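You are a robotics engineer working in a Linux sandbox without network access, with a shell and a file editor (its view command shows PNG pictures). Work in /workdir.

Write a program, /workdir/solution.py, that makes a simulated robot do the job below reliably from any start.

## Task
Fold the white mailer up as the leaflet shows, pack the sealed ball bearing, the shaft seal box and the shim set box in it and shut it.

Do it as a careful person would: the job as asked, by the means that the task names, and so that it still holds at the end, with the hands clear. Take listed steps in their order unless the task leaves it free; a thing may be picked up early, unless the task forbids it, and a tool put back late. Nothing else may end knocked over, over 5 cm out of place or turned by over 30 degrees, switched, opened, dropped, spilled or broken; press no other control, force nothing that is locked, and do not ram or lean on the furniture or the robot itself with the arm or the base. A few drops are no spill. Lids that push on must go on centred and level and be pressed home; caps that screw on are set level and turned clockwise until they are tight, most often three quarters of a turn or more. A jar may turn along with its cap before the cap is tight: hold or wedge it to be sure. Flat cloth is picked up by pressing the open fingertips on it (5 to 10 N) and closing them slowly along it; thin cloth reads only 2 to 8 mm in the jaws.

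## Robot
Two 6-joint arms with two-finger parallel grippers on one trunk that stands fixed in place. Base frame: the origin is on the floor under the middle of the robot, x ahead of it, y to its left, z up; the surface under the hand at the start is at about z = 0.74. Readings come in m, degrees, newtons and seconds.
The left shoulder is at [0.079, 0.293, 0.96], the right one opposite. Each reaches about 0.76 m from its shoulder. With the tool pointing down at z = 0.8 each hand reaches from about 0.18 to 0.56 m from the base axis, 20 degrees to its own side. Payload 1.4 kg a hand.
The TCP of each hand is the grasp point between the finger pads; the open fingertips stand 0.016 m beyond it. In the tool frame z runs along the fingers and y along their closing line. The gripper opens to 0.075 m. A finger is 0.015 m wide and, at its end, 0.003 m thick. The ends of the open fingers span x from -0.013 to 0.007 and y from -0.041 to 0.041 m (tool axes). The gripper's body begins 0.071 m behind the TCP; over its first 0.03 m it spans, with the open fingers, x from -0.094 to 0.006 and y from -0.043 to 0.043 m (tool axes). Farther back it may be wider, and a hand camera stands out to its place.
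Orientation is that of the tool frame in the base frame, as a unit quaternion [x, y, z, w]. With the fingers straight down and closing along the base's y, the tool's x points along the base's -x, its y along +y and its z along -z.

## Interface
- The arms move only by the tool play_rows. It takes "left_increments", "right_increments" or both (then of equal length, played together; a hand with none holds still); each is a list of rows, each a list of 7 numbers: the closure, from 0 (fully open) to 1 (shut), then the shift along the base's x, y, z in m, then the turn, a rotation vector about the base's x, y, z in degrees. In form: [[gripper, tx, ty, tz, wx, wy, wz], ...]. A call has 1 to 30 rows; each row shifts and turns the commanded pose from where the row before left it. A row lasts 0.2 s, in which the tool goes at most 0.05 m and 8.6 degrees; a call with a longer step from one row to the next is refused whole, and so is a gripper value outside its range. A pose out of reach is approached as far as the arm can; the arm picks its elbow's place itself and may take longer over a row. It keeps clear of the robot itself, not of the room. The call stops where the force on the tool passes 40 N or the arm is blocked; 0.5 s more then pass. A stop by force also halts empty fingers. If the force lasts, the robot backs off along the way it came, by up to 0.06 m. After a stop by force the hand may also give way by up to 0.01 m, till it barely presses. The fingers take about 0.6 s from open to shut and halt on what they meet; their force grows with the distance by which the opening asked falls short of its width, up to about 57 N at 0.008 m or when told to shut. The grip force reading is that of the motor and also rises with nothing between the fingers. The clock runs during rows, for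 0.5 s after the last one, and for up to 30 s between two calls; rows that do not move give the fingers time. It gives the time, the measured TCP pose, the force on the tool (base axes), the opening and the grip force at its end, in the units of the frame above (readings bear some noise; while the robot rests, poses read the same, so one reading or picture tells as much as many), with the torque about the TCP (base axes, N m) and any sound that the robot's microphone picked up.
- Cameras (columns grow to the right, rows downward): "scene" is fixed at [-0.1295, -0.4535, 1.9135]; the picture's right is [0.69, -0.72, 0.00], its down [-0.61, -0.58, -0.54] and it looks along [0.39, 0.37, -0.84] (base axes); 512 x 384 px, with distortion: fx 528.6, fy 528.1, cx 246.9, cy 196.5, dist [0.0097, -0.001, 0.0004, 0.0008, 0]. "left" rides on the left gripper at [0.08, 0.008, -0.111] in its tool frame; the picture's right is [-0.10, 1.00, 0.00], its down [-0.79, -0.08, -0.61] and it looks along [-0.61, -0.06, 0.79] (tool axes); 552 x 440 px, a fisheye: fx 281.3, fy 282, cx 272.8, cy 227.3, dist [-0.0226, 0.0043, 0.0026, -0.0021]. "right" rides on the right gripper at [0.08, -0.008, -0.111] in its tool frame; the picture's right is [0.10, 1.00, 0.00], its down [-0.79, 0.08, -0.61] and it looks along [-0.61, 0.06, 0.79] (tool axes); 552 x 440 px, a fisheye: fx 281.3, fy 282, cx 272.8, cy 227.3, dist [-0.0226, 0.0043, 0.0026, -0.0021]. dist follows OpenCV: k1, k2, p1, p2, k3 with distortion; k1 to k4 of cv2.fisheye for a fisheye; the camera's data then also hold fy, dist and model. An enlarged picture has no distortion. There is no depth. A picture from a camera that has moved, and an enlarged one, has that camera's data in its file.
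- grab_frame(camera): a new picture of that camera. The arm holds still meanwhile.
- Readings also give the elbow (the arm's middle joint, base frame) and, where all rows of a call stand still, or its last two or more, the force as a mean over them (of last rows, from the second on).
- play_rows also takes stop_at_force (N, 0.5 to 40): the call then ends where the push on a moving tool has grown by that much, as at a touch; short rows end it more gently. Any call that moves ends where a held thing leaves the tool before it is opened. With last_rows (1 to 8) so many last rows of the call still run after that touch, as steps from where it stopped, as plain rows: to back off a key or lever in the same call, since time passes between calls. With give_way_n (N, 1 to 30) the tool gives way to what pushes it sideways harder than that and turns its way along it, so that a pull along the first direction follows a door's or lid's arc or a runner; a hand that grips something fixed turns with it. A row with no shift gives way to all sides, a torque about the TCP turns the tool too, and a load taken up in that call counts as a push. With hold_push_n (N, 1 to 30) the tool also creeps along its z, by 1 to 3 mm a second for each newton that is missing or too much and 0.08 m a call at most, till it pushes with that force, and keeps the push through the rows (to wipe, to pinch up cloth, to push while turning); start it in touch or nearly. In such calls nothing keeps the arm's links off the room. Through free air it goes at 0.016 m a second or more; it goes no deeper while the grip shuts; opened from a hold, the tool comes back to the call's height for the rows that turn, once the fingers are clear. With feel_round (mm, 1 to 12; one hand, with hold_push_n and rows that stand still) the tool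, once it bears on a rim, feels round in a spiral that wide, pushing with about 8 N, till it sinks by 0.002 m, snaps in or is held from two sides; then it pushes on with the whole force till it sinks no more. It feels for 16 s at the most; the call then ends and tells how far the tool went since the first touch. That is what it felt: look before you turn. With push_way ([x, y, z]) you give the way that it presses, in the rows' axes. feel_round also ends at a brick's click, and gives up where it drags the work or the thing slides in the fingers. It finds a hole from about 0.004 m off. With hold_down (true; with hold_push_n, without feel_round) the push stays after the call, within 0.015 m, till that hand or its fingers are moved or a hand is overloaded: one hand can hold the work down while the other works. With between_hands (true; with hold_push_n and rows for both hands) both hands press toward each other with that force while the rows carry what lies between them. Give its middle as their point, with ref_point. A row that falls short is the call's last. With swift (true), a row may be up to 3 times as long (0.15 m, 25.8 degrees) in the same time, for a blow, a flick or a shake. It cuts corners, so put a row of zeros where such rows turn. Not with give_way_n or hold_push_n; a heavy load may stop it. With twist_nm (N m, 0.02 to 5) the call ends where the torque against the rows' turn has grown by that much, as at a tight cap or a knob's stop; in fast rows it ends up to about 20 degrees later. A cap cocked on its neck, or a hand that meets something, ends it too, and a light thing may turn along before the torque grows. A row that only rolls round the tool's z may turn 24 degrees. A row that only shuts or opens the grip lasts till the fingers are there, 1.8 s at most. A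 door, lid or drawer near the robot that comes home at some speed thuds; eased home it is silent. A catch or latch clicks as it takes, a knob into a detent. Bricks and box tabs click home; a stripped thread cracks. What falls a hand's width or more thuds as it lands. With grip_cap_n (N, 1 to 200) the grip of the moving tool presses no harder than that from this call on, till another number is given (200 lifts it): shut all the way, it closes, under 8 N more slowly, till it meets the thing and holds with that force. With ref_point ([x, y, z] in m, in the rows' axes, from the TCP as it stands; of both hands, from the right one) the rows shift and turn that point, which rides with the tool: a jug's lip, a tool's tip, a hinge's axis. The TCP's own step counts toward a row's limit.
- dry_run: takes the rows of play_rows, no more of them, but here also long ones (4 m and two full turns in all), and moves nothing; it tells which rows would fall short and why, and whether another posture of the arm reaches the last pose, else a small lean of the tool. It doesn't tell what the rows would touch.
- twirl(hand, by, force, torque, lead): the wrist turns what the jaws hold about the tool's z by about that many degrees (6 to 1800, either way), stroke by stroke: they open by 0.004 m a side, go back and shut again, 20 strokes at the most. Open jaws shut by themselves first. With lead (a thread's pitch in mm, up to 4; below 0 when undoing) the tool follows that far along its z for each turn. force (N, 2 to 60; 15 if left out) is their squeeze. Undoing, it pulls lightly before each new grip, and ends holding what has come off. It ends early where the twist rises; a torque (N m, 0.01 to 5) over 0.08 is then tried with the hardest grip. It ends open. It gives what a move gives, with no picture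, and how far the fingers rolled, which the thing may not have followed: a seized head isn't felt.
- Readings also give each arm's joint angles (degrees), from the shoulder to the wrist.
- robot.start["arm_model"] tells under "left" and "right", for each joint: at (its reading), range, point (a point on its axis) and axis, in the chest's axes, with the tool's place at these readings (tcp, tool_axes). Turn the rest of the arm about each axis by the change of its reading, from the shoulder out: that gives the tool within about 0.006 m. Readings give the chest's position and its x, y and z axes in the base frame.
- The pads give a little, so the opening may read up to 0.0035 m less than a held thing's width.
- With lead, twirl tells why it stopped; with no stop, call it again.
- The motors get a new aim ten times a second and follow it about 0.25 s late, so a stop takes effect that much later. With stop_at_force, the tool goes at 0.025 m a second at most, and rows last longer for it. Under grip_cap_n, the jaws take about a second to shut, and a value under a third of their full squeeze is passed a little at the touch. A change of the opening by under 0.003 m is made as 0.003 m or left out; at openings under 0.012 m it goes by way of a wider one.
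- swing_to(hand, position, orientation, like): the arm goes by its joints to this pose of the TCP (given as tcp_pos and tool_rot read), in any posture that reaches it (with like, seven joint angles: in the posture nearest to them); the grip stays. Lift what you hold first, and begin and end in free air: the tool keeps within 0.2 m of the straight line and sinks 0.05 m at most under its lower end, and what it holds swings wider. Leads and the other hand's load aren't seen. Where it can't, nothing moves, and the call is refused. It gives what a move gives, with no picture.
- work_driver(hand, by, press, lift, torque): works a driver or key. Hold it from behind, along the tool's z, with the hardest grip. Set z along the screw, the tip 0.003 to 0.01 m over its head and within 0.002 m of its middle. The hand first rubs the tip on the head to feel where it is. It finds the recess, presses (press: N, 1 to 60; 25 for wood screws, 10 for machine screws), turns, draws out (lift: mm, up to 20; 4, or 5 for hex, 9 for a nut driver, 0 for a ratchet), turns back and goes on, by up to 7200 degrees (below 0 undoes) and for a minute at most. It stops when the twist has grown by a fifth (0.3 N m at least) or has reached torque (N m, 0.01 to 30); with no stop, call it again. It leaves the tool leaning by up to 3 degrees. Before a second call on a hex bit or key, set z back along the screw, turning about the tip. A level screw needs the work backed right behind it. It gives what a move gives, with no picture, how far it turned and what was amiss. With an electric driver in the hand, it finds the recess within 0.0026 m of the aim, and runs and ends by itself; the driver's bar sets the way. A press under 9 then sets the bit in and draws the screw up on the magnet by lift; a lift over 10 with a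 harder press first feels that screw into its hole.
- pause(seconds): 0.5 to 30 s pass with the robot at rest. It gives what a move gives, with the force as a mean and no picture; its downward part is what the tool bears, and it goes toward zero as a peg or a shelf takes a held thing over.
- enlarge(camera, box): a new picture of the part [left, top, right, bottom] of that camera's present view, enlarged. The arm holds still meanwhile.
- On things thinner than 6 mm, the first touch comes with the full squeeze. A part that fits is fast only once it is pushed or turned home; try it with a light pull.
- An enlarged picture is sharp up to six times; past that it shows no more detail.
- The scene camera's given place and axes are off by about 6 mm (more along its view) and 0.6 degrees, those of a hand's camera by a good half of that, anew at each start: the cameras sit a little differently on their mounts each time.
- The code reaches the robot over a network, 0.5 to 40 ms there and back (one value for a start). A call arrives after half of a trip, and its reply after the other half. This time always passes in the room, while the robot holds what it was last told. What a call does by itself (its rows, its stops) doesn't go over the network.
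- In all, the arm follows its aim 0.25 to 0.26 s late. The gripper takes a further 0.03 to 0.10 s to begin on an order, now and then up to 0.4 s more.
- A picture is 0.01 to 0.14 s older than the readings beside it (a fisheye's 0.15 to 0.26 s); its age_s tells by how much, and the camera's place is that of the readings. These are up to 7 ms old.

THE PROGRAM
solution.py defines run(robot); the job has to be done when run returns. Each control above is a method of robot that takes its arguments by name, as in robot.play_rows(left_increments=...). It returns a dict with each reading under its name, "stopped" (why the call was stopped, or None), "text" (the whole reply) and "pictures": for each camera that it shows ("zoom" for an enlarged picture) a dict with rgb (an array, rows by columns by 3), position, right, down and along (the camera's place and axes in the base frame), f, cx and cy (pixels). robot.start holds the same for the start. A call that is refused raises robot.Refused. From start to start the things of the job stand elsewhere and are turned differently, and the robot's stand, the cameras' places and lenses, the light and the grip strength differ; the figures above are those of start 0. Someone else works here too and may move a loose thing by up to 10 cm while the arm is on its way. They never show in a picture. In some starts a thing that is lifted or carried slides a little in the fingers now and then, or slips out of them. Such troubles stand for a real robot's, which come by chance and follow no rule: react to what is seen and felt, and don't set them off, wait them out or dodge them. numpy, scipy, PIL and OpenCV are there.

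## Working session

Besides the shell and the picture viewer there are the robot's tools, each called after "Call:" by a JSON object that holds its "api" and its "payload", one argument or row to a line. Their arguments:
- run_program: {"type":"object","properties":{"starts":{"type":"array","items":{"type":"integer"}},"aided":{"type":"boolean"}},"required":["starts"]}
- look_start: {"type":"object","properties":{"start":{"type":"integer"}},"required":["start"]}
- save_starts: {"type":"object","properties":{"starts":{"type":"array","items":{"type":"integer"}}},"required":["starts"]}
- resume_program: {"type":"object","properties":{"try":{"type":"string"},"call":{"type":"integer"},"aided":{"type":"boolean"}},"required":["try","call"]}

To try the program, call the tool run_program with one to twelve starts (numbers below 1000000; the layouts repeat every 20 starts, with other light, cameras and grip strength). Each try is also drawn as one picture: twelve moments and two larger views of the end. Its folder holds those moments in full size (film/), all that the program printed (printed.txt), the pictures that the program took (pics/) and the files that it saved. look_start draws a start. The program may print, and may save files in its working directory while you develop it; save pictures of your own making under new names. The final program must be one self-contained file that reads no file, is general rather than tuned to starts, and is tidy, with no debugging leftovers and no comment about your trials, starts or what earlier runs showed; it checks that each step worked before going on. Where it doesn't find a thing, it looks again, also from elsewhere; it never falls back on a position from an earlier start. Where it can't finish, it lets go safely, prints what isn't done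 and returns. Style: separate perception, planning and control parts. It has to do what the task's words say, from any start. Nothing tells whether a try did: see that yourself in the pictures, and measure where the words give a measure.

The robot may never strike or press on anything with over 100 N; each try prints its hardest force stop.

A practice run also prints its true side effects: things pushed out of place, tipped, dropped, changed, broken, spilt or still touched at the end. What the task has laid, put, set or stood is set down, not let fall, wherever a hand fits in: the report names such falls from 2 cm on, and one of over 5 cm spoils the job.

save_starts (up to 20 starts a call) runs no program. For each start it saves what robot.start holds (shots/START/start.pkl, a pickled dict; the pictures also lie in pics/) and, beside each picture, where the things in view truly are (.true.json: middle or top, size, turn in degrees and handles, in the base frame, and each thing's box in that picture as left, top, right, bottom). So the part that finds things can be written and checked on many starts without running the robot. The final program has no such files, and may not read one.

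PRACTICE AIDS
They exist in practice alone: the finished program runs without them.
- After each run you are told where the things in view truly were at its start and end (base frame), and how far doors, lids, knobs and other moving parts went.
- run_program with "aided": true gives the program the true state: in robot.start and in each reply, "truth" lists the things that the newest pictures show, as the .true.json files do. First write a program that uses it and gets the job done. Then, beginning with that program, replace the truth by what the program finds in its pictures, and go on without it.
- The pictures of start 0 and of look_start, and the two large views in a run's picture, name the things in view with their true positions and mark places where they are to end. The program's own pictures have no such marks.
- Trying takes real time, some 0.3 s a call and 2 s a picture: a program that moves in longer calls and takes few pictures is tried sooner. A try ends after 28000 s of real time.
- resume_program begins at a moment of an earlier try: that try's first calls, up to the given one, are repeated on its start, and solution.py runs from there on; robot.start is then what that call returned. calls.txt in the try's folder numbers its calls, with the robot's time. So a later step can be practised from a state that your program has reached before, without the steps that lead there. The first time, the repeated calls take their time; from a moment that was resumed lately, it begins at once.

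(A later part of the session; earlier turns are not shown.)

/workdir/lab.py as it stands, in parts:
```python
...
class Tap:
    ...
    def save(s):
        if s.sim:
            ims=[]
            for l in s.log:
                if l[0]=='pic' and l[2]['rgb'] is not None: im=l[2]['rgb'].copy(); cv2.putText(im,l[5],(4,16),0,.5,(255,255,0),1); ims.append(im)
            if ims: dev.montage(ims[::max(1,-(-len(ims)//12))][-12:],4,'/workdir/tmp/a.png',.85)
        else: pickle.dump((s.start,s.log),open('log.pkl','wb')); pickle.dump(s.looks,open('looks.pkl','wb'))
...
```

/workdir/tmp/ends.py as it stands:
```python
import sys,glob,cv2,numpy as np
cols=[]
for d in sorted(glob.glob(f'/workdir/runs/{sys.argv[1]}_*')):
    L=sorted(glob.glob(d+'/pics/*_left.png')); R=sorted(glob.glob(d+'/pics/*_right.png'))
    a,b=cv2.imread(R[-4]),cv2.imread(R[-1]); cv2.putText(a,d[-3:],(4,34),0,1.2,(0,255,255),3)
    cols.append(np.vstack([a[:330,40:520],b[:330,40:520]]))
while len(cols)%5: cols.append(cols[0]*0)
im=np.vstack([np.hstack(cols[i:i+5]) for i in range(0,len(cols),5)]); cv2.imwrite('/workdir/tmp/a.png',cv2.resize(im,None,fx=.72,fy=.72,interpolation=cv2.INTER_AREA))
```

```bash
cd /workdir && cmp solution.py solution_082.py && echo same && python3 tmp/ends.py 082 && ls runs/082_start144 runs/082_start144/film && cat runs/082_start144/printed.txt && ls runs/082_start144/pics | grep png | wc -l
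```

```text
same
runs/082_start144:
calls.txt
film
film.png
pics
printed.txt
solution.py

runs/082_start144/film:
00_0s.png
01_43s.png
02_78s.png
03_135s.png
04_193s.png
05_270s.png
06_375s.png
07_518s.png
08_675s.png
09_833s.png
10_976s.png
11_1127s.png
Stopped, as the right wall would not lock. Not done: fold the right wall, pack the shim set box, pack the shaft seal box, pack the sealed ball bearing, fold the left wing, fold the right wing, draw the tray near, fold the tuck, shut the lid.
71
```

View /workdir/tmp/a.png

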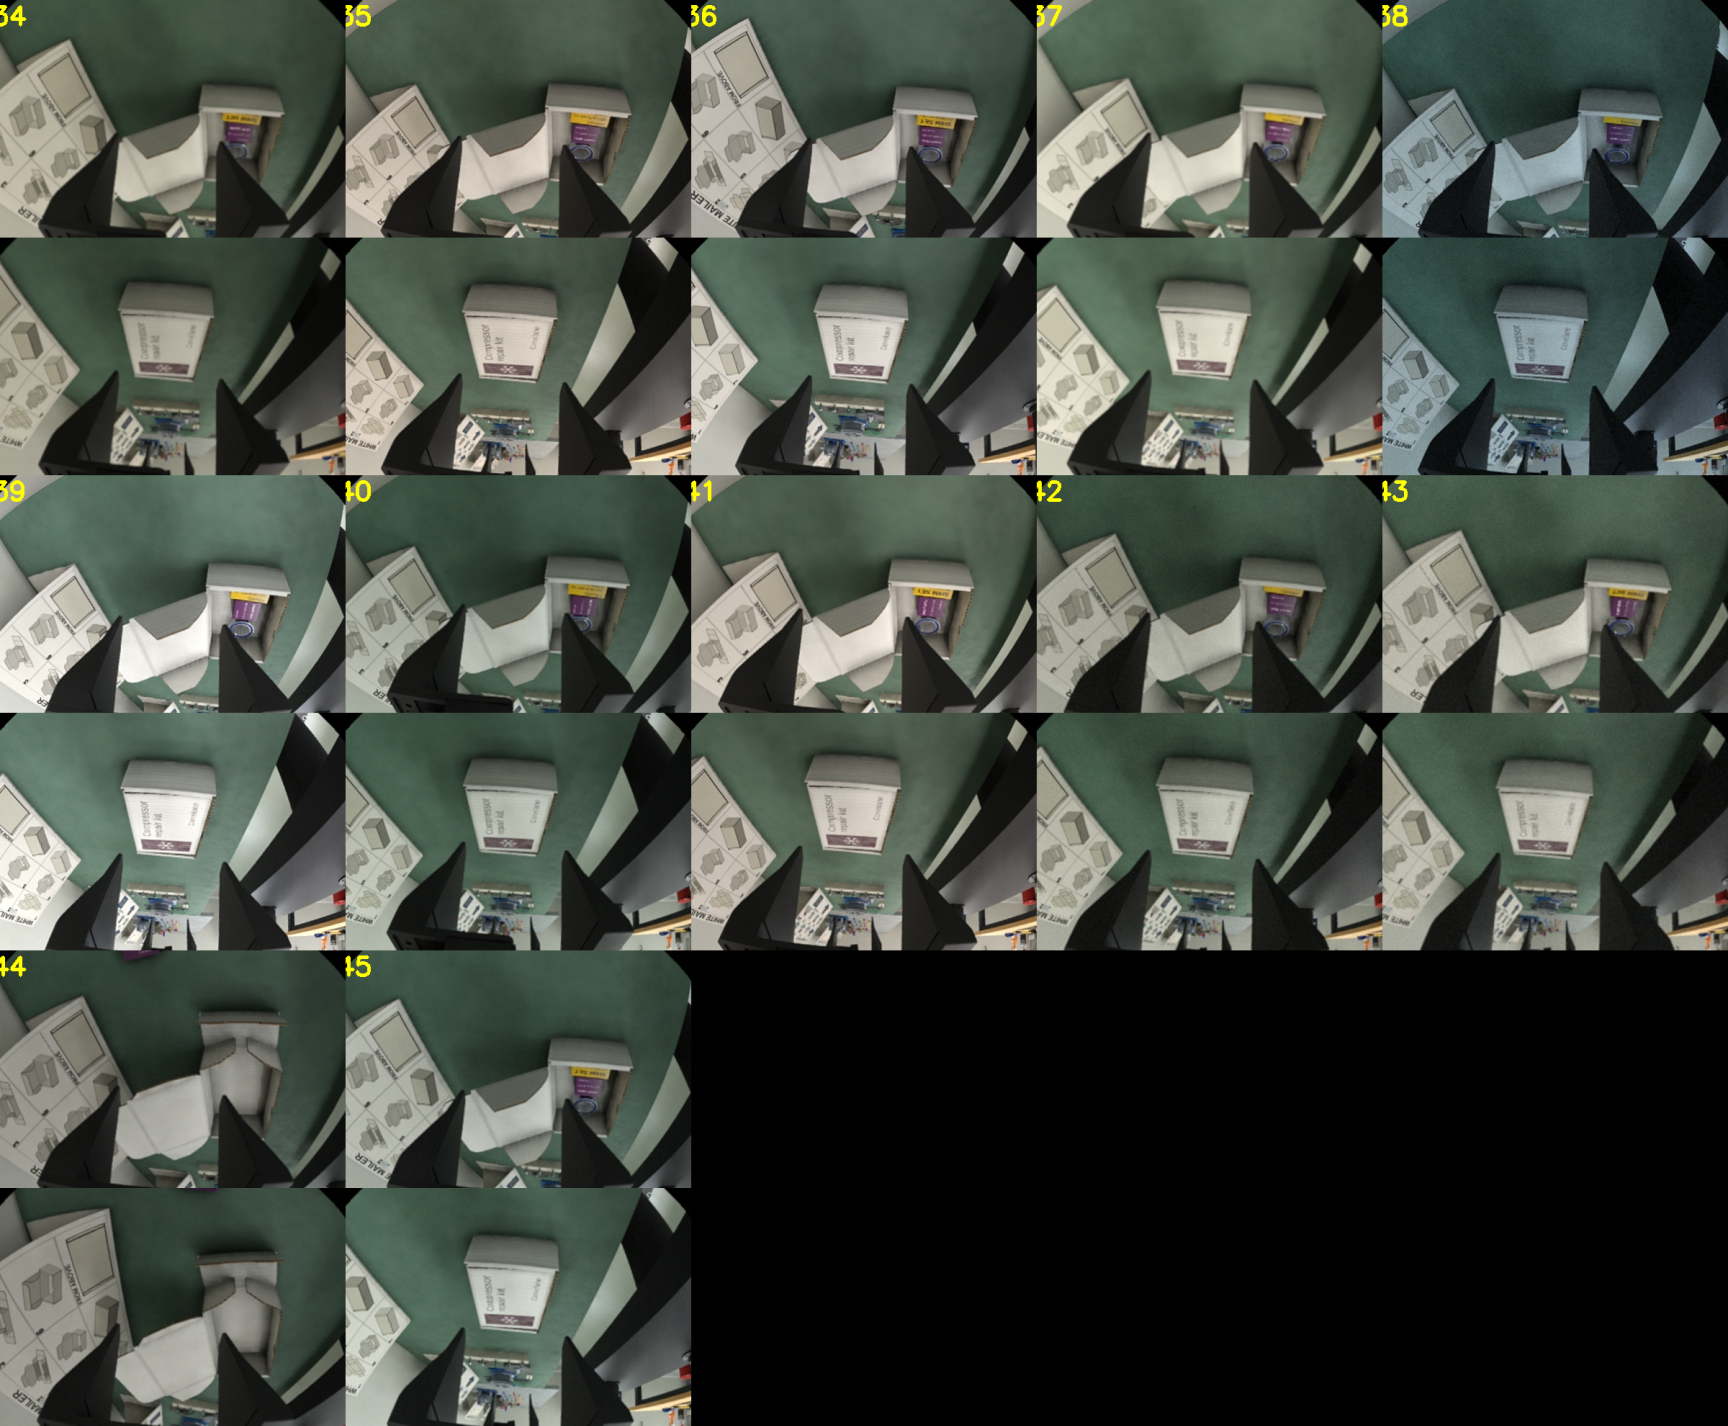

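View /workdir/runs/082_start144/film.png

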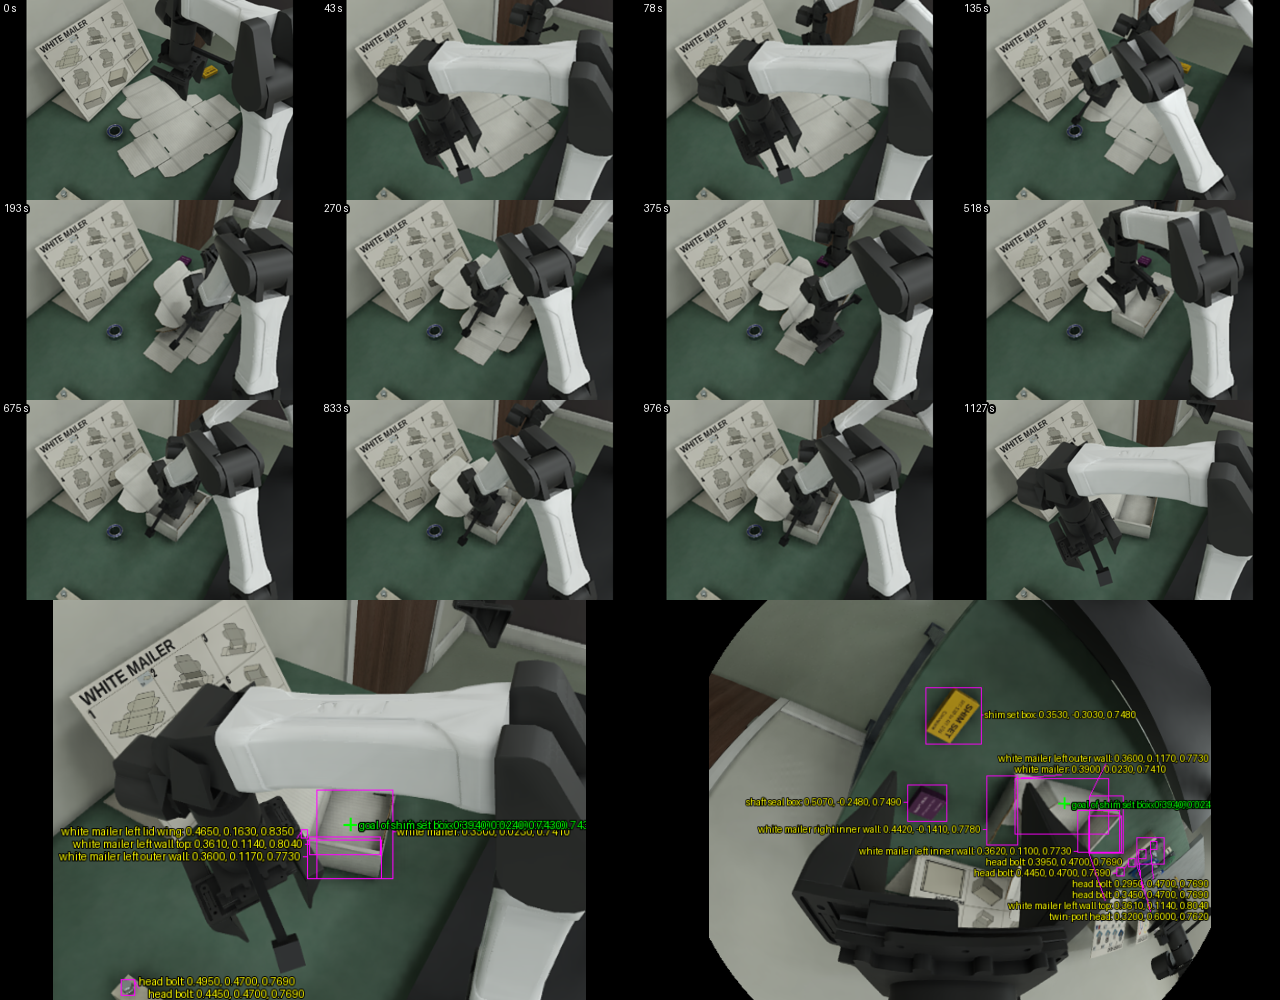

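```bash
cd /workdir; ls runs/082_start144/pics | grep png | tr '\n' ' '; echo; head -c 1500 runs/082_start144/calls.txt; echo; grep -n "def \|^class " src/f_job.py; wc -l src/*.py
```

```text
000_left.png 000_right.png 000_scene.png 002_left.png 003_right.png 005_left.png 006_right.png 009_left.png 010_right.png 013_left.png 014_right.png 016_left.png 017_right.png 020_left.png 021_right.png 023_left.png 024_right.png 027_left.png 028_right.png 035_right.png 037_right.png 049_right.png 052_right.png 059_right.png 061_right.png 071_right.png 075_right.png 078_left.png 079_right.png 090_left.png 091_right.png 100_left.png 101_right.png 123_left.png 124_right.png 155_left.png 156_right.png 165_left.png 166_right.png 175_left.png 176_right.png 189_left.png 190_right.png 212_left.png 213_right.png 242_left.png 243_right.png 275_left.png 276_right.png 291_left.png 292_right.png 330_left.png 331_right.png 340_left.png 341_right.png 356_left.png 357_right.png 372_left.png 373_right.png 391_left.png 392_right.png 450_left.png 451_right.png 504_left.png 505_right.png 560_left.png 561_right.png 616_left.png 617_right.png 672_left.png 673_right.png 
1 1.8 s play_rows
2 1.8 s grab_frame
3 2.0 s grab_frame
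4 4.9 s play_rows
5 4.9 s grab_frame
6 5.2 s grab_frame
7 8.5 s play_rows
8 8.5 s grab_frame
9 8.8 s grab_frame
10 12.6 s play_rows
11 12.7 s grab_frame
12 13.0 s grab_frame
13 17.1 s play_rows
14 17.1 s grab_frame
15 17.5 s grab_frame
16 21.1 s play_rows
17 21.1 s grab_frame
18 21.4 s grab_frame
19 24.3 s play_rows
20 24.3 s grab_frame
21 24.7 s grab_frame
22 28.2 s play_rows
23 28.2 s grab_frame
24 28.6 s grab_frame
25 37.2 s play_rows
26 41.9 s play_rows
27 42.8 s play_rows
28 43.7 s play_rows
29 43.7 s grab_frame
30 45.4 s play_rows
31 45.4 s grab_frame
32 47.2 s play_rows
33 48.1 s play_rows
34 49.0 s play_rows
35 49.9 s play_rows
36 54.2 s play_rows
37 55.4 s play_rows
38 58.5 s play_rows
39 59.4 s play_rows
40 59.4 s grab_frame
41 61.8 s play_rows
42 64.3 s play_rows
43 64.3 s grab_frame
44 66.7 s play_rows
45 72.6 s play_rows
46 73.6 s play_rows
47 74.5 s play_rows
48 74.5 s grab_frame
49 76.2 s play_rows
50 76.2 s grab_frame
51 78.0 s play_rows
52 78.9 s play_rows
53 79.8 s play_rows
54 83.3 s play_rows
55 84.5 s play_rows
56 87.0 s play_rows
57 87.9 s play_rows
58 87.9 s grab_frame
59 90.3 s play_rows
60 93.0 s play_rows
61 93.0 s grab_frame
62 97.1 s play_rows
63 97.1 s grab_frame
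64 97.1 s grab_frame
65 102.6 s play_rows
66 103.5 s play_rows
67 104.4 s play_rows
68 105.3 s play_rows
69 107.4 s play_rows
70 110.2 s play_rows
71 111.7 s play_rows
72 115.4 s play_rows
73 115.4 s grab_frame
74 115.5 s grab_frame

15:class Hands:
18:    def __init__(self, arms, eyes):
22:    def station(self, hand):
25:    def route(self, hand, way, height=105):
35:    def travel(self, ways, height=105):
44:    def go(self, ways, height=105):
48:    def park(self, *hands):
51:    def hold(self, hand, u, v, rot=SLANT, force=18, brace=0 * Z, other=None, height=105, z=CARD):
57:    def hold_rim(self, hand, other, height):
60:    def let_go(self, *hands):
63:    def relax(self, hand):
67:    def drop_card(self, hand, gap=30, distance=45):
72:    def pinch(self, hand, way):
77:    def inspect(self, expect={}, vantage=None):
86:    def until(self, done, step, trouble):
95:    def repeat(self, step, least, *names):
99:    def bring(self, goal, slide_to):
101:        def near(distance, angle):
111:    def tow(self, goal, hand="right"):
122:    def slide(self, hands, holds, start, goal, height=105):
124:        def strain(hand, hold):
134:    def withdraw(self):
141:class Packer(Hands):
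144:    def search(self, part):
155:    def holds(self, part):
158:    def close_in(self, part, grasp, least):
171:    def choose_grasp(self, part, place, tried):
184:    def draw_out(self, part, place):
201:    def free_place(self, part, lean, near, needed):
205:    def pick(self, part):
229:    def carry(self, part, ways):
234:    def put(self, part, over, down, up):
244:    def make_room(self, needed):
256:    def pack(self, part):
268:class Tray(Hands):
271:    def survey(self):
287:    def drag(self, spots, goal):
292:    def pry(self, hand, plan):
299:    def raise_wing(self):
312:    def fold_back_wall(self, hand="right"):
325:    def start_front_wall(self, hand="right"):
335:    def fold_front_wall(self, hand="right"):
345:    def fold_ears(self, hand):
362:    def fold_side(self, hand):
370:    def press_side(self, hand):
381:    def lift_side(self, hand):
388:    def roll_side(self, hand):
407:    def outward(self, hand, place):
411:    def turn_down(self, hand, sink, home):
429:    def stroke(self, hand, height, gap):
444:class Lid(Hands):
447:    def fold_wing(self, side):
454:    def twist_wing(self, side, hand, first, last, time):
468:    def twist_tuck(self, hand="right"):
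480:    def tuck_in(self, hand):
493:    def press_lid(self, hand):
503:    def shut(self, hand="right"):
519:    def close_lid(self):
524:class Job(Packer, Tray, Lid):
527:    def lay_out(self):
533:    def move_on(self):
537:    def steps(self):
538:        def fold(what, step, least, *names):
552:def run(robot):
   269 src/a_geometry.py
   380 src/b_sight.py
   476 src/c_plan.py
   256 src/d_arms.py
   115 src/e_eyes.py
   563 src/f_job.py
  2059 total
```

```bash
cd /workdir && sed -n 1,140p src/f_job.py
```

```text
PARK = {hand: Station(np.eye(4), hand).pose(tool(30, 10), [320, -345, 960]) for hand in HANDS}
SLANT = tool(90, 30)
SET_TIME = 6  # seconds for which a crease is held to take its set
NIP = 15  # the grip (N) on the edge of the flat front wall
HIGH = 170  # the height (mm) at which the fingertips pass over the open lid
FULL_GRIP = 200
TRIES = 3
STROKES = ((37, 9.5), (35, 9.8), (38, 9.3), (33, 10.0), (40, 9.6), (35, 9.2))  # height and jaw opening (mm) on a side wall
STUCK = 13  # the push (N) beyond which the jaws count as stuck on it
SIDE_WALL = ("outer wall", "wall top", "inner wall")


class Hands:
    """Moves that all steps of the job share."""

    def __init__(self, arms, eyes):
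        self.arms = arms
        self.eyes = eyes

    def station(self, hand):
        return Station(self.eyes.frame, hand)

    def route(self, hand, way, height=105):
        """The ways up from where the hand is, across above that height (mm) and down to a pose."""
        level = TABLE + height * MM
        up, over = self.arms.aim(hand).copy(), way.pose.copy()
        for p in (up, over):
            p[2, 3] += max(0, level - apply(p, np.array(TIP) * MM)[2])
        ease = [Way(pose(place=[0, 0, min(rest, over[2, 3] - way.pose[2, 3])]) @ way.pose, step=step)
                for rest, step in ((0.025, 25), (0.008, 10), (0, 4))]
        return [Way(up, load=NO_LOAD), Way(over, gap=way.gap, free=True, step=40), *ease, Way(rows=2)]

    def travel(self, ways, height=105):
        """Brings free hands to the ends of these ways, and goes on once if the move is cut short."""
        for _ in range(2):
            arrived = self.arms.move({hand: self.route(hand, way, height) for hand, way in ways.items()})
            for hand in ways:
                self.arms.resume(hand)
            if arrived:
                return

    def go(self, ways, height=105):
        self.travel(ways, height)
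        self.arms.settle(*ways)

    def park(self, *hands):
        self.travel({hand: Way(PARK[hand]) for hand in hands})

    def hold(self, hand, u, v, rot=SLANT, force=18, brace=0 * Z, other=None, height=105, z=CARD):
        """Presses the card down with one hand, while the other goes to its own start."""
        above, press = self.station(hand).hold(u, v, rot, force, brace, z)
        self.go({hand: above, **({OTHER[hand]: other} if other else {})}, height)
        self.arms.move({hand: press})

    def hold_rim(self, hand, other, height):
        self.hold(hand, -45, -84, tool(0, 55), 12, other=other, height=height, z=RIM - 2)

    def let_go(self, *hands):
        self.arms.move({hand: [Way(load=NO_LOAD, rows=3), Way(raised(self.arms.aim(hand), 15), step=8)] for hand in hands})

    def relax(self, hand):
        """The ways that take the load off a hand where it stands, so that it does not jump when its jaws open."""
        return [Way(self.arms.where(hand), load=NO_LOAD, rows=3), Way(rows=2)]

    def drop_card(self, hand, gap=30, distance=45):
        """Opens the jaws and draws the fingers back along themselves."""
        back = self.arms.where(hand) @ pose(place=-distance * MM * Z)
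        self.arms.move({hand: [*self.relax(hand), Way(gap=gap, rows=3), Way(back, step=12)]})

    def pinch(self, hand, way):
        """Shuts the jaws, and tells whether they have card between them."""
        self.arms.move({hand: [way]}, grip_cap_n=FULL_GRIP)
        return 0.9 < self.arms.opening(hand) < 7

    def inspect(self, expect={}, vantage=None):
        """Looks at the mailer with both hands, if need be again from higher up."""
        rot, place = vantage or (VANTAGE if self.eyes.angles["right outer wall"] < 45 else LID_VANTAGE)
        for shift in ((0, 0, 0), (20, 0, 70), (-20, -40, 50)):
            self.travel({hand: self.station(hand).way(rot, np.add(place, shift), gap=OPEN) for hand in HANDS})
            if self.eyes.look(expect):
                return
        raise Trouble("the mailer was lost from sight")

    def until(self, done, step, trouble):
        """Does a step till it has worked."""
        for _ in range(2 * TRIES):
            if done():
                return
            step()
        if not done():
            raise Trouble(trouble)

    def repeat(self, step, least, *names):
        """Does a step till some panels rest at that angle or more."""
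        self.until(lambda: min(self.eyes.angles[name] for name in names) >= least, step, f"the {' and '.join(names)} would not stay folded")

    def bring(self, goal, slide_to):
        """Slides the mailer till it is near a pose."""
        def near(distance, angle):
            return np.less(apart(self.eyes.frame, goal), (distance * MM, angle)).all()

        for _ in range(TRIES + 1):
            if not near(9, 3.5):
                slide_to(goal)
                self.inspect()
        if not near(30, 10):
            raise Trouble("the mailer would not slide into place")

    def tow(self, goal, hand="right"):
        """Slides the tray to a pose by its front wall."""
        self.park(OTHER[hand])
        self.go({hand: self.station(hand).on_front(80, gap=30)}, HIGH)
        self.arms.move({hand: [self.station(hand).on_front(step=10)]})
        if self.pinch(hand, Way(gap=0, rows=4)):
            self.arms.move({hand: [Station(frame, hand).on_front() for frame in between(self.eyes.frame, goal)] + [Way(rows=2)]})
            self.arms.settle(hand, within=3)
            self.eyes.frame = goal
        self.drop_card(hand)

    def slide(self, hands, holds, start, goal, height=105):
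        """Slides a thing between two poses under a fingertip of these hands, each with the hold that suits its arm."""
        def strain(hand, hold):
            return sum(self.arms.arm[hand].strain(Station(frame, hand).hold(*hold)[0].pose) for frame in (start, goal))

        chosen = {hand: min(holds, key=partial(strain, hand)) for hand in hands}
        ways = {hand: Station(start, hand).hold(*chosen[hand]) for hand in hands}
        self.go({hand: ways[hand][0] for hand in hands}, height)
        self.arms.move({hand: ways[hand][1] for hand in hands})
        self.arms.move({hand: sliding(hand, between(start, goal), *chosen[hand]) for hand in hands})
        self.let_go(*hands)

    def withdraw(self):
        """Takes the load off both hands, opens them and lifts them clear."""
        self.arms.move({hand: [*self.relax(hand), Way(gap=max(30, self.arms.opening(hand) + 8), rows=3)] for hand in HANDS},
                       grip_cap_n=FULL_GRIP)
        self.travel({hand: Way(PARK[hand], gap=OPEN) for hand in HANDS}, 220)
```

```bash
cd /workdir && sed -n 266,443p src/f_job.py; sed -n 524,563p src/f_job.py
```

```text
class Tray(Hands):
    """Lays the blank out and folds it into an open tray."""

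    def survey(self):
        """Finds the blank, and looks at it from several sides to learn the arms' errors."""
        for height in (0, 30, 60):
            self.eyes.frame, sightings = None, []
            for rot, place in SURVEY:
                shift = pose(place=[0, 0 if self.eyes.frame is None else 0.6 * self.eyes.frame[1, 3], height * MM])
                self.arms.move({hand: [Way(Station(shift, hand).pose(rot, place), gap=OPEN, free=True, step=40), Way(rows=3)]
                                for hand in HANDS})
                for hand in HANDS:
                    self.arms.resume(hand)
                    shot = self.eyes.shoot(hand)
                    sightings.append((shot, self.eyes.sight_blank(shot)))
            if self.eyes.learn(sightings):
                return
        raise Trouble("the blank was not seen well enough")

    def drag(self, spots, goal):
        """Slides the blank to a pose under a fingertip of each hand."""
        self.slide(HANDS, [(*place, tool(yaw), 5) for place in spots for yaw in (-20, 20, 60)], self.eyes.frame, goal)
        self.eyes.frame = goal

    def pry(self, hand, plan):
        """Pries a flat panel up by its edge."""
        _, bear, rise, off = plan
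        self.arms.move({hand: bear})
        self.arms.follow(hand, rise)
        self.arms.move({hand: off})

    def raise_wing(self):
        """Stands the lid's right wing up as a handle."""
        pry, under, over, away = self.station("right").wing_lift()
        lifted = self.eyes.angles["right lid wing"] > 16
        self.hold("left", 185, -60, tool(90, 38, 10), 17, 2.5 * V, under[0] if lifted else pry[0], 60)
        if not lifted:
            self.pry("right", pry)
        self.arms.move({"right": under})
        self.arms.follow("right", over)
        self.arms.move({"right": away})
        self.let_go("left")
        self.inspect({"right lid wing": 52})

    def fold_back_wall(self, hand="right"):
        self.repeat(self.raise_wing, 28 if self.eyes.angles["back wall"] < 20 else 0, "right lid wing")
        reach, over, away = self.station(hand).back_fold(self.eyes.angles)
        self.hold(OTHER[hand], -18, -45, tool(90, 30, 10), other=reach[0], height=60)
        self.arms.move({hand: reach[1:]})
        self.arms.settle(hand)
        if self.pinch(hand, Way(gap=0, rows=3)) and self.arms.follow(hand, over, hold=SET_TIME):
            self.arms.move({hand: away})
        else:
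            self.drop_card(hand)
        self.let_go(OTHER[hand])
        self.inspect({"back wall": 77, "lid": -60, "right lid wing": 42, "left back ear": -10, "right back ear": -10})

    def start_front_wall(self, hand="right"):
        above, stand, nip, roll, off = self.station(hand).front_start()
        self.park(OTHER[hand])
        self.go({hand: above}, 60)
        self.arms.move({hand: stand})
        self.arms.move({hand: nip}, grip_cap_n=NIP)
        self.arms.move({hand: roll})
        self.arms.move({hand: off})
        self.inspect({"front wall": 19})

    def fold_front_wall(self, hand="right"):
        self.repeat(self.start_front_wall, 12, "front wall")
        under, over, away = self.station(hand).front_lift(self.eyes.angles["front wall"])
        self.hold(OTHER[hand], 20, -50, tool(90, 36), 23, -1.5 * U, under[0], 60)
        self.arms.move({hand: under[1:]}, grip_cap_n=FULL_GRIP)
        self.arms.follow(hand, over, hold=SET_TIME)
        self.arms.move({hand: away})
        self.let_go(OTHER[hand])
        self.inspect({"front wall": 85, "left front ear": -10, "right front ear": -10})

    def fold_ears(self, hand):
        angles = self.eyes.angles
        self.hold(OTHER[hand], 0, -195, tool(-10), 10)
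        for wall in ("front", "back"):
            if angles[f"{hand} {wall} ear"] >= 72:
                continue
            reach, pinch, over, away = self.station(hand).ear_twist(wall, angles[wall + " wall"], angles[f"{hand} {wall} ear"])
            self.go({hand: reach[0]}, 85)
            self.arms.move({hand: reach[1:]})
            if self.pinch(hand, pinch):
                self.arms.follow(hand, over, 8, 2)
                self.arms.move({hand: away})
            else:
                self.drop_card(hand)
        self.let_go(OTHER[hand])
        self.inspect({f"{hand} {wall} ear": 85 for wall in ("front", "back")})

    def fold_side(self, hand):
        clicks = self.arms.clicks
        self.until(lambda: self.arms.clicks > clicks, partial(self.roll_side, hand), f"the {hand} wall would not lock")
        walls = [f"{hand} {name}" for name in (*SIDE_WALL, "front ear", "back ear")]
        self.eyes.angles.update(dict.fromkeys([*walls, "front wall", "back wall"], 90))
        if not any(self.press_side(hand) for _ in range(TRIES)):
            raise Trouble(f"the {hand} wall could not be pressed home")

    def press_side(self, hand):
        """Presses the top of a locked wall home, and tells whether the fingertips stayed on it."""
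        above, press = self.station(hand).side_press()
        self.park(OTHER[hand])
        self.go({hand: above}, 80)
        self.arms.move({hand: press}, grip_cap_n=FULL_GRIP)
        borne = self.arms.above_aim(hand) > -12 * MM
        self.let_go(hand)
        self.inspect({"lid": -61})
        return borne

    def lift_side(self, hand):
        pry = self.station(hand).side_lift()
        self.hold(OTHER[hand], 0, -45, SLANT, 20, 2.5 * V, pry[0])
        self.pry(hand, pry)
        self.let_go(OTHER[hand])
        self.inspect({f"{hand} {name}": angle for name, angle in zip(SIDE_WALL, (6, 17, 1))})

    def roll_side(self, hand):
        """Rolls a side wall in over its ears and locks it. One that gets away from the fingers is let spring back."""
        other, names = OTHER[hand], [f"{hand} {name}" for name in SIDE_WALL]
        sprung = self.eyes.angles[names[-1]] > 35
        self.until(lambda: sprung or spot(names[-1], self.eyes.angles, 0, SIGN[hand] * 228.9)[2] > 20, partial(self.lift_side, hand),
                   f"the {hand} wall would not come off the table")
        under, rise, sink, home = self.station(hand).side_roll(sprung)
        self.hold(other, 0, -45, SLANT, 20, 2.5 * V, under[0])
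        self.arms.move({hand: under})
        turned = self.arms.follow(hand, rise) and self.outward(hand, self.arms.aim(hand)) + 7 > self.outward(hand, self.arms.where(hand))
        self.let_go(other)
        if turned:
            self.eyes.angles.update(dict.fromkeys(names, 90))
        if turned and self.turn_down(hand, sink, home):
            self.arms.move({hand: [*self.relax(hand), Way(gap=28, rows=2), self.station(hand).astride_side(85)]})
        else:
            self.drop_card(hand, OPEN, 80)
            self.inspect(dict(zip(names, (55, 50, 55) if turned else (42, 30, 10))))

    def outward(self, hand, place):
        """How far (mm) the fingertips of a pose are from the box's middle, toward the hand's own side."""
        return SIGN[hand] * apply(inverse(self.eyes.frame) @ place, np.array(TIP) * MM)[1] / MM

    def turn_down(self, hand, sink, home):
        """Turns the inner wall down into its slots. For the first side, the other hand stands the back wall upright."""
        other, angles = OTHER[hand], self.eyes.angles
        reach, draw, away = self.station(other).steady(angles["back wall"], angles[other + " back ear"])
        first = angles[other + " inner wall"] < 90
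        if first:
            self.go({other: reach[0]}, 85)
            self.arms.move({other: reach[1:] + draw})
        clicks = self.arms.clicks
        if self.arms.follow(hand, sink) and self.arms.move({hand: home}):
            for height, gap in STROKES:
                self.eyes.frame = self.eyes.frame @ pose(place=SIGN[hand] * (self.outward(hand, self.arms.where(hand)) - 95) * MM * V)
                if self.arms.clicks > clicks or not self.stroke(hand, height, gap):
                    break
        if first:
            self.arms.move({other: away})
        return self.arms.clicks > clicks

    def stroke(self, hand, height, gap):
        """Strokes the double wall downward from a height, and tells whether the jaws had the wall between them.

        It ends at the tabs' click, or where the jaws stick: pushed harder, they could slip all at once and strike the floor."""
        clicks = self.arms.clicks
        self.arms.move({hand: [*self.relax(hand), Way(gap=17), Way(rows=2), self.station(hand).astride_side(height, step=6), Way(rows=2)]})
        self.arms.move({hand: [Way(gap=gap), Way(rows=6)]})
        astride = 6 < self.arms.opening(hand) < 18
        for way in self.station(hand).side_stroke(height, self.arms.squeeze(hand)):
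            if not astride or self.arms.clicks > clicks or self.arms.down_force(hand) > STUCK:
                break
            astride = self.arms.move({hand: [way]})
        return astride


class Job(Packer, Tray, Lid):
    """The steps of the leaflet, with the packing before the lid."""

    def lay_out(self):
        place = first_place(self.eyes.table)
        self.make_room(swept(self.eyes.frame, place) | wing_work(place) | tray_work(SECOND_PLACE))
        self.inspect()
        self.bring(place, partial(self.drag, [(-10, -140), (45, -140), (95, -122)]))

    def move_on(self):
        self.make_room(swept(self.eyes.frame, SECOND_PLACE) | tray_work(SECOND_PLACE))
        self.bring(SECOND_PLACE, partial(self.drag, [(-10, -140)]))

    def steps(self):
        def fold(what, step, least, *names):
            return "fold " + what, partial(self.repeat, step, least, *names)

        return [("find the blank", self.survey), ("lay it out", self.lay_out),
                fold("the back wall", self.fold_back_wall, 66, "back wall"), ("move it on", self.move_on),
                fold("the front wall", self.fold_front_wall, 72, "front wall"),
                *(fold(f"the {side} ears", partial(self.fold_ears, side), 72, side + " front ear", side + " back ear") for side in HANDS[::-1]),
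                *((f"fold the {side} wall", partial(self.fold_side, side)) for side in HANDS),
                *(("pack the " + part.name, partial(self.pack, part)) for part in PARTS),
                *((f"fold the {side} wing", partial(self.fold_wing, side)) for side in HANDS),
                ("draw the tray near", partial(self.bring, LAST_PLACE, self.tow)),
                fold("the tuck", self.twist_tuck, 45, "tuck"), ("shut the lid", self.close_lid)]


def run(robot):
    arms = Arms(robot)
    job = Job(arms, Eyes(arms))
    steps = job.steps()
    try:
        while steps:
            steps[0][1]()
            del steps[0]
        print("The mailer is packed and shut.")
    except (Trouble, robot.Refused) as trouble:
        print(f"Stopped, as {trouble}. Not done: " + ", ".join(name for name, _ in steps) + ".")
    job.withdraw()
```

```bash
cd /workdir && python3 -c "
from PIL import Image, ImageDraw
d='runs/082_start144/pics/'
ns=['330_left','331_right','340_left','341_right','356_left','357_right','372_left','373_right','391_left','392_right','450_left','451_right']
W,H=460,367
im=Image.new('RGB',(W*4,H*3))
for i,n in enumerate(ns):
    a=Image.open(d+n+'.png').convert('RGB').resize((W,H))
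    ImageDraw.Draw(a).text((5,5),n,fill='yellow')
    im.paste(a,((i%4)*W,(i//4)*H))
im.save('tmp/a.png')
"
```

```text
(no output)
```

View /workdir/tmp/a.png

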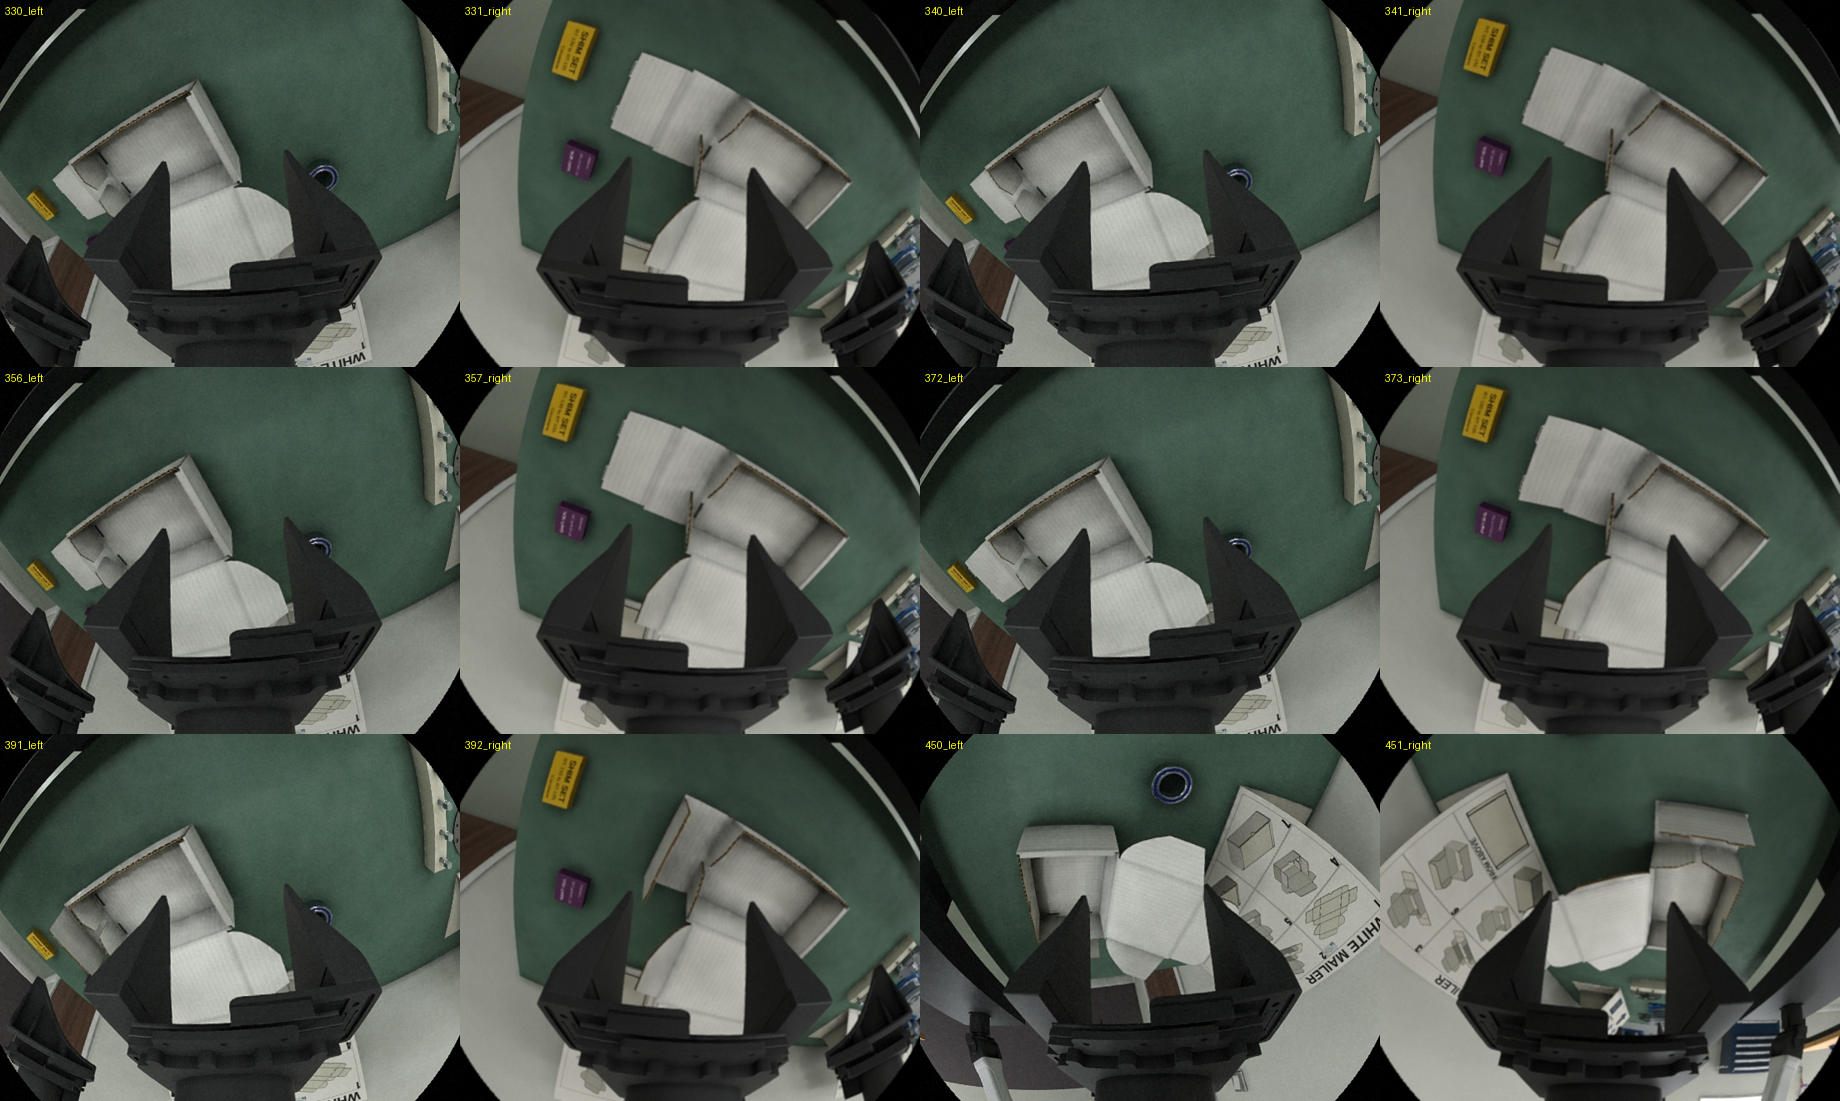

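```bash
cd /workdir && python3 -c "
from PIL import Image, ImageDraw
d='runs/082_start144/pics/'
ns=['242_left','243_right','275_left','276_right','291_left','292_right','330_left','331_right']
W,H=460,367
im=Image.new('RGB',(W*4,H*2))
for i,n in enumerate(ns):
    a=Image.open(d+n+'.png').convert('RGB').resize((W,H))
    ImageDraw.Draw(a).text((5,5),n,fill='yellow')
    im.paste(a,((i%4)*W,(i//4)*H))
im.save('tmp/a.png')
"; grep -n "def " src/c_plan.py; sed -n '/def steady/,/^    def side_press/p' src/c_plan.py | head -60
```

```text
19:def tool(yaw=0, out=0, lean=0):
24:def spot(panel, angles, u, v, z=CARD / 2):
29:def crease_moment(length, angle):
34:def ramp(x, *pairs):
38:def rolled(outer, turn):
44:def behind(rot, gap, inward):
49:def foremost(rot, way):
58:    def __init__(self, frame, hand):
62:    def pose(self, rot, place, point=TIP, carrier=np.eye(4)):
67:    def way(self, rot, place, point=TIP, carrier=np.eye(4), push=None, at=None, twist=(0, 0, 0), **options):
80:    def hold(self, u, v, rot, force, brace=0 * Z, z=CARD):
90:    def pry(self, rot, gap, edge, inward, crease, top, squeeze):
107:    def swing(self, rot, gap, hinge, inward, width, angle, effort=0, **options):
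115:    def wing_lift(self):
118:        def edge(angle):
121:        def way(angle, effort=0, more=0, **options):
128:    def front_start(self, v=-60, press=24):
130:        def way(lean, span, z, press=0, effort=0, **options):
141:    def front_lift(self, start):
144:        def way(angle, effort=0, more=0, **options):
155:    def on_wing(self, back, lid, wing, depth=17, effort=0, **options):
162:    def back_fold(self, angles):
165:        def way(angle):
176:    def on_ear(self, wall, wall_angle, angle, back=0, turn=0, tilt=0, effort=0, **options):
183:    def ear_twist(self, wall, wall_angle, start):
187:        def way(angle, back=0, **options):
194:    def steady(self, wall_angle, ear_angle):
204:    def side_lift(self):
205:        def edge(turn):
210:    def on_side(self, turn):
226:    def side_roll(self, sprung):
230:        def low(v, z, gap=0, **options):
241:    def astride_side(self, z, **options):
244:    def side_stroke(self, height, squeeze):
248:    def side_press(self):
250:        def way(z, **options):
255:    def on_front(self, z=42, **options):
261:    def wing_twist(self, angles, start, first, last):
265:        def way(angle, depth=20, turn=0, effort=0, **options):
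274:    def tuck_twist(self, angles):
278:        def at(slope, angle, reach):
281:        def draw(slope, beyond=-3, **options):
286:        def twist(slope, angle, bend=0, lift=0, reach=18, **options):
300:    def on_lid(self, slope, reach, lean, gap=OPEN, off=0 * Z, push=0 * Z, **options):
305:    def astride(self, slope, angle, reach, off=0, **options):
311:    def lid_tuck(self, start, rest):
315:        def draw(slope, beyond=0):
319:        def bend(angle):
323:        def lower(slope):
333:    def lid_press(self, force):
338:    def set_down(self, part, grasp, lean):
344:        def way(v, z, u=2, rot=rot, **options):
358:def raised(p, height):
362:def grasps(part, place):
370:def aside(lean, place):
377:def patch(frame, *bounds):
383:def under_blank(frame, margin=0):
388:def under_part(part, place, margin):
393:def first_place(table):
405:def between(start, goal):
411:def swept(start, place):
416:def wing_work(place):
421:def tray_work(place):
426:def free_place(part, lean, near, shoulder, needed, table, others):
428:    def share(plots, length, width):
438:def crowding(grasp, taken):
443:def clearance(place, gap, points):
456:def sliding(hand, frames, u, v, rot, force):
    def steady(self, wall_angle, ear_angle):
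        """A back ear pinched and drawn down: it stands the back wall nearly upright against the weight of the lid.

        Leaning out, the wall lifts its other ear under the side wall's top; leaning in, it gets under that top itself."""
        reach = [self.on_ear("back", wall_angle, ear_angle, back, gap=26, step=10) for back in (38, 0)]
        draw = [self.on_ear("back", angle, ear_angle) for angle in spaced(wall_angle, 84, 3)]
        return reach, [Way(gap=0, rows=4), *draw, Way(rows=2)], [Way(gap=24, rows=3), self.on_ear("back", 87, ear_angle, 45, step=15)]

    # ---- A side wall rolled in: one finger turns the inner wall over, the other comes to back the outer wall

    def side_lift(self):
        def edge(turn):
            return spot("right inner wall", rolled(0.35 * turn, turn), 0, -228.9, 0)

        return self.pry(tool(-6, 10, 8), 56, edge, V, 180, 75, 5)

    def on_side(self, turn):
        """The inner fingertip on the inner wall, when the side's three creases have that turn in all.

        On the way down it slides toward the free edge: its drag creases the wall's top, which then presses the tabs home."""
        angles = rolled(ramp(turn, (25, 6), (47, 14), (75, 33), (125, 82), (145, 90)), turn)
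        depth = ramp(turn, (65, 40), (110, 43), (135, 44), (180, 44), (245, 55), (270, 52))
        tip = spot("right inner wall", angles, -8, -168 - depth, 0)
        if turn < 65:
            tip = spot("right inner wall", angles, -8, -228.9, 0) + 21 * (cosd(65) * V - sind(65) * Z)
        out = ramp(turn, (150, 45), (180, 40), (215, 15), (248, -5), (270, 0))
        span = (tip[1] + 99.6) / cosd(out) + 55 * sind(max(0, -out))
        gap = ramp(turn, (70, 0), (135, 74), (168, 74), (180, min(74, span)))
        across = np.array([0, sind(turn), cosd(turn)])
        push = ramp(turn, (25, 1), (115, 1.3), (135, 3)) * across if turn < 180 else -3 * Z
        return self.way(tool(0, out, 8), tip, (1, gap / 2, 16), gap=gap, push=push)

    def side_roll(self, sprung):
        """The ways under the side, those that raise it, that turn its inner wall down, and that close it.

        A side that has sprung back is raised by the outer finger, as its inner wall is bent over already."""
        def low(v, z, gap=0, **options):
            return self.way(tool(0, 45, 8), [-8, v, z], (1, -gap / 2, 16), gap=gap, **options)

        if sprung:
            over, under = 195, [low(-172, 66, 74), low(-138, 32, 74, step=8)]
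            rise = [*(low(v, 31, 74, push=4 * V) for v in spaced(-138, -100, 5)), self.on_side(over)._replace(rows=6)]
        else:
            over, under = 167, [low(-250, 24), low(-236, 9, step=8), low(-219, 9, step=8)]
            rise = [*map(self.on_side, spaced(20, over, 7))]
        return under, rise, [*map(self.on_side, spaced(over, 240, 7))], [*map(self.on_side, spaced(240, 270, 4))]

    def astride_side(self, z, **options):
        return self.way(tool(0, 0, 8), [-8, -95, z], **options)

    def side_stroke(self, height, squeeze):
        """The jaws slide down the double wall. It closes as they get farther from its top, and they drag its tabs into their slots."""
        return [self.astride_side(height - depth, push=-min(1.5 * squeeze, 10) * Z, rows=4) for depth in (2, 10, 18, 26)]

    def side_press(self):
```

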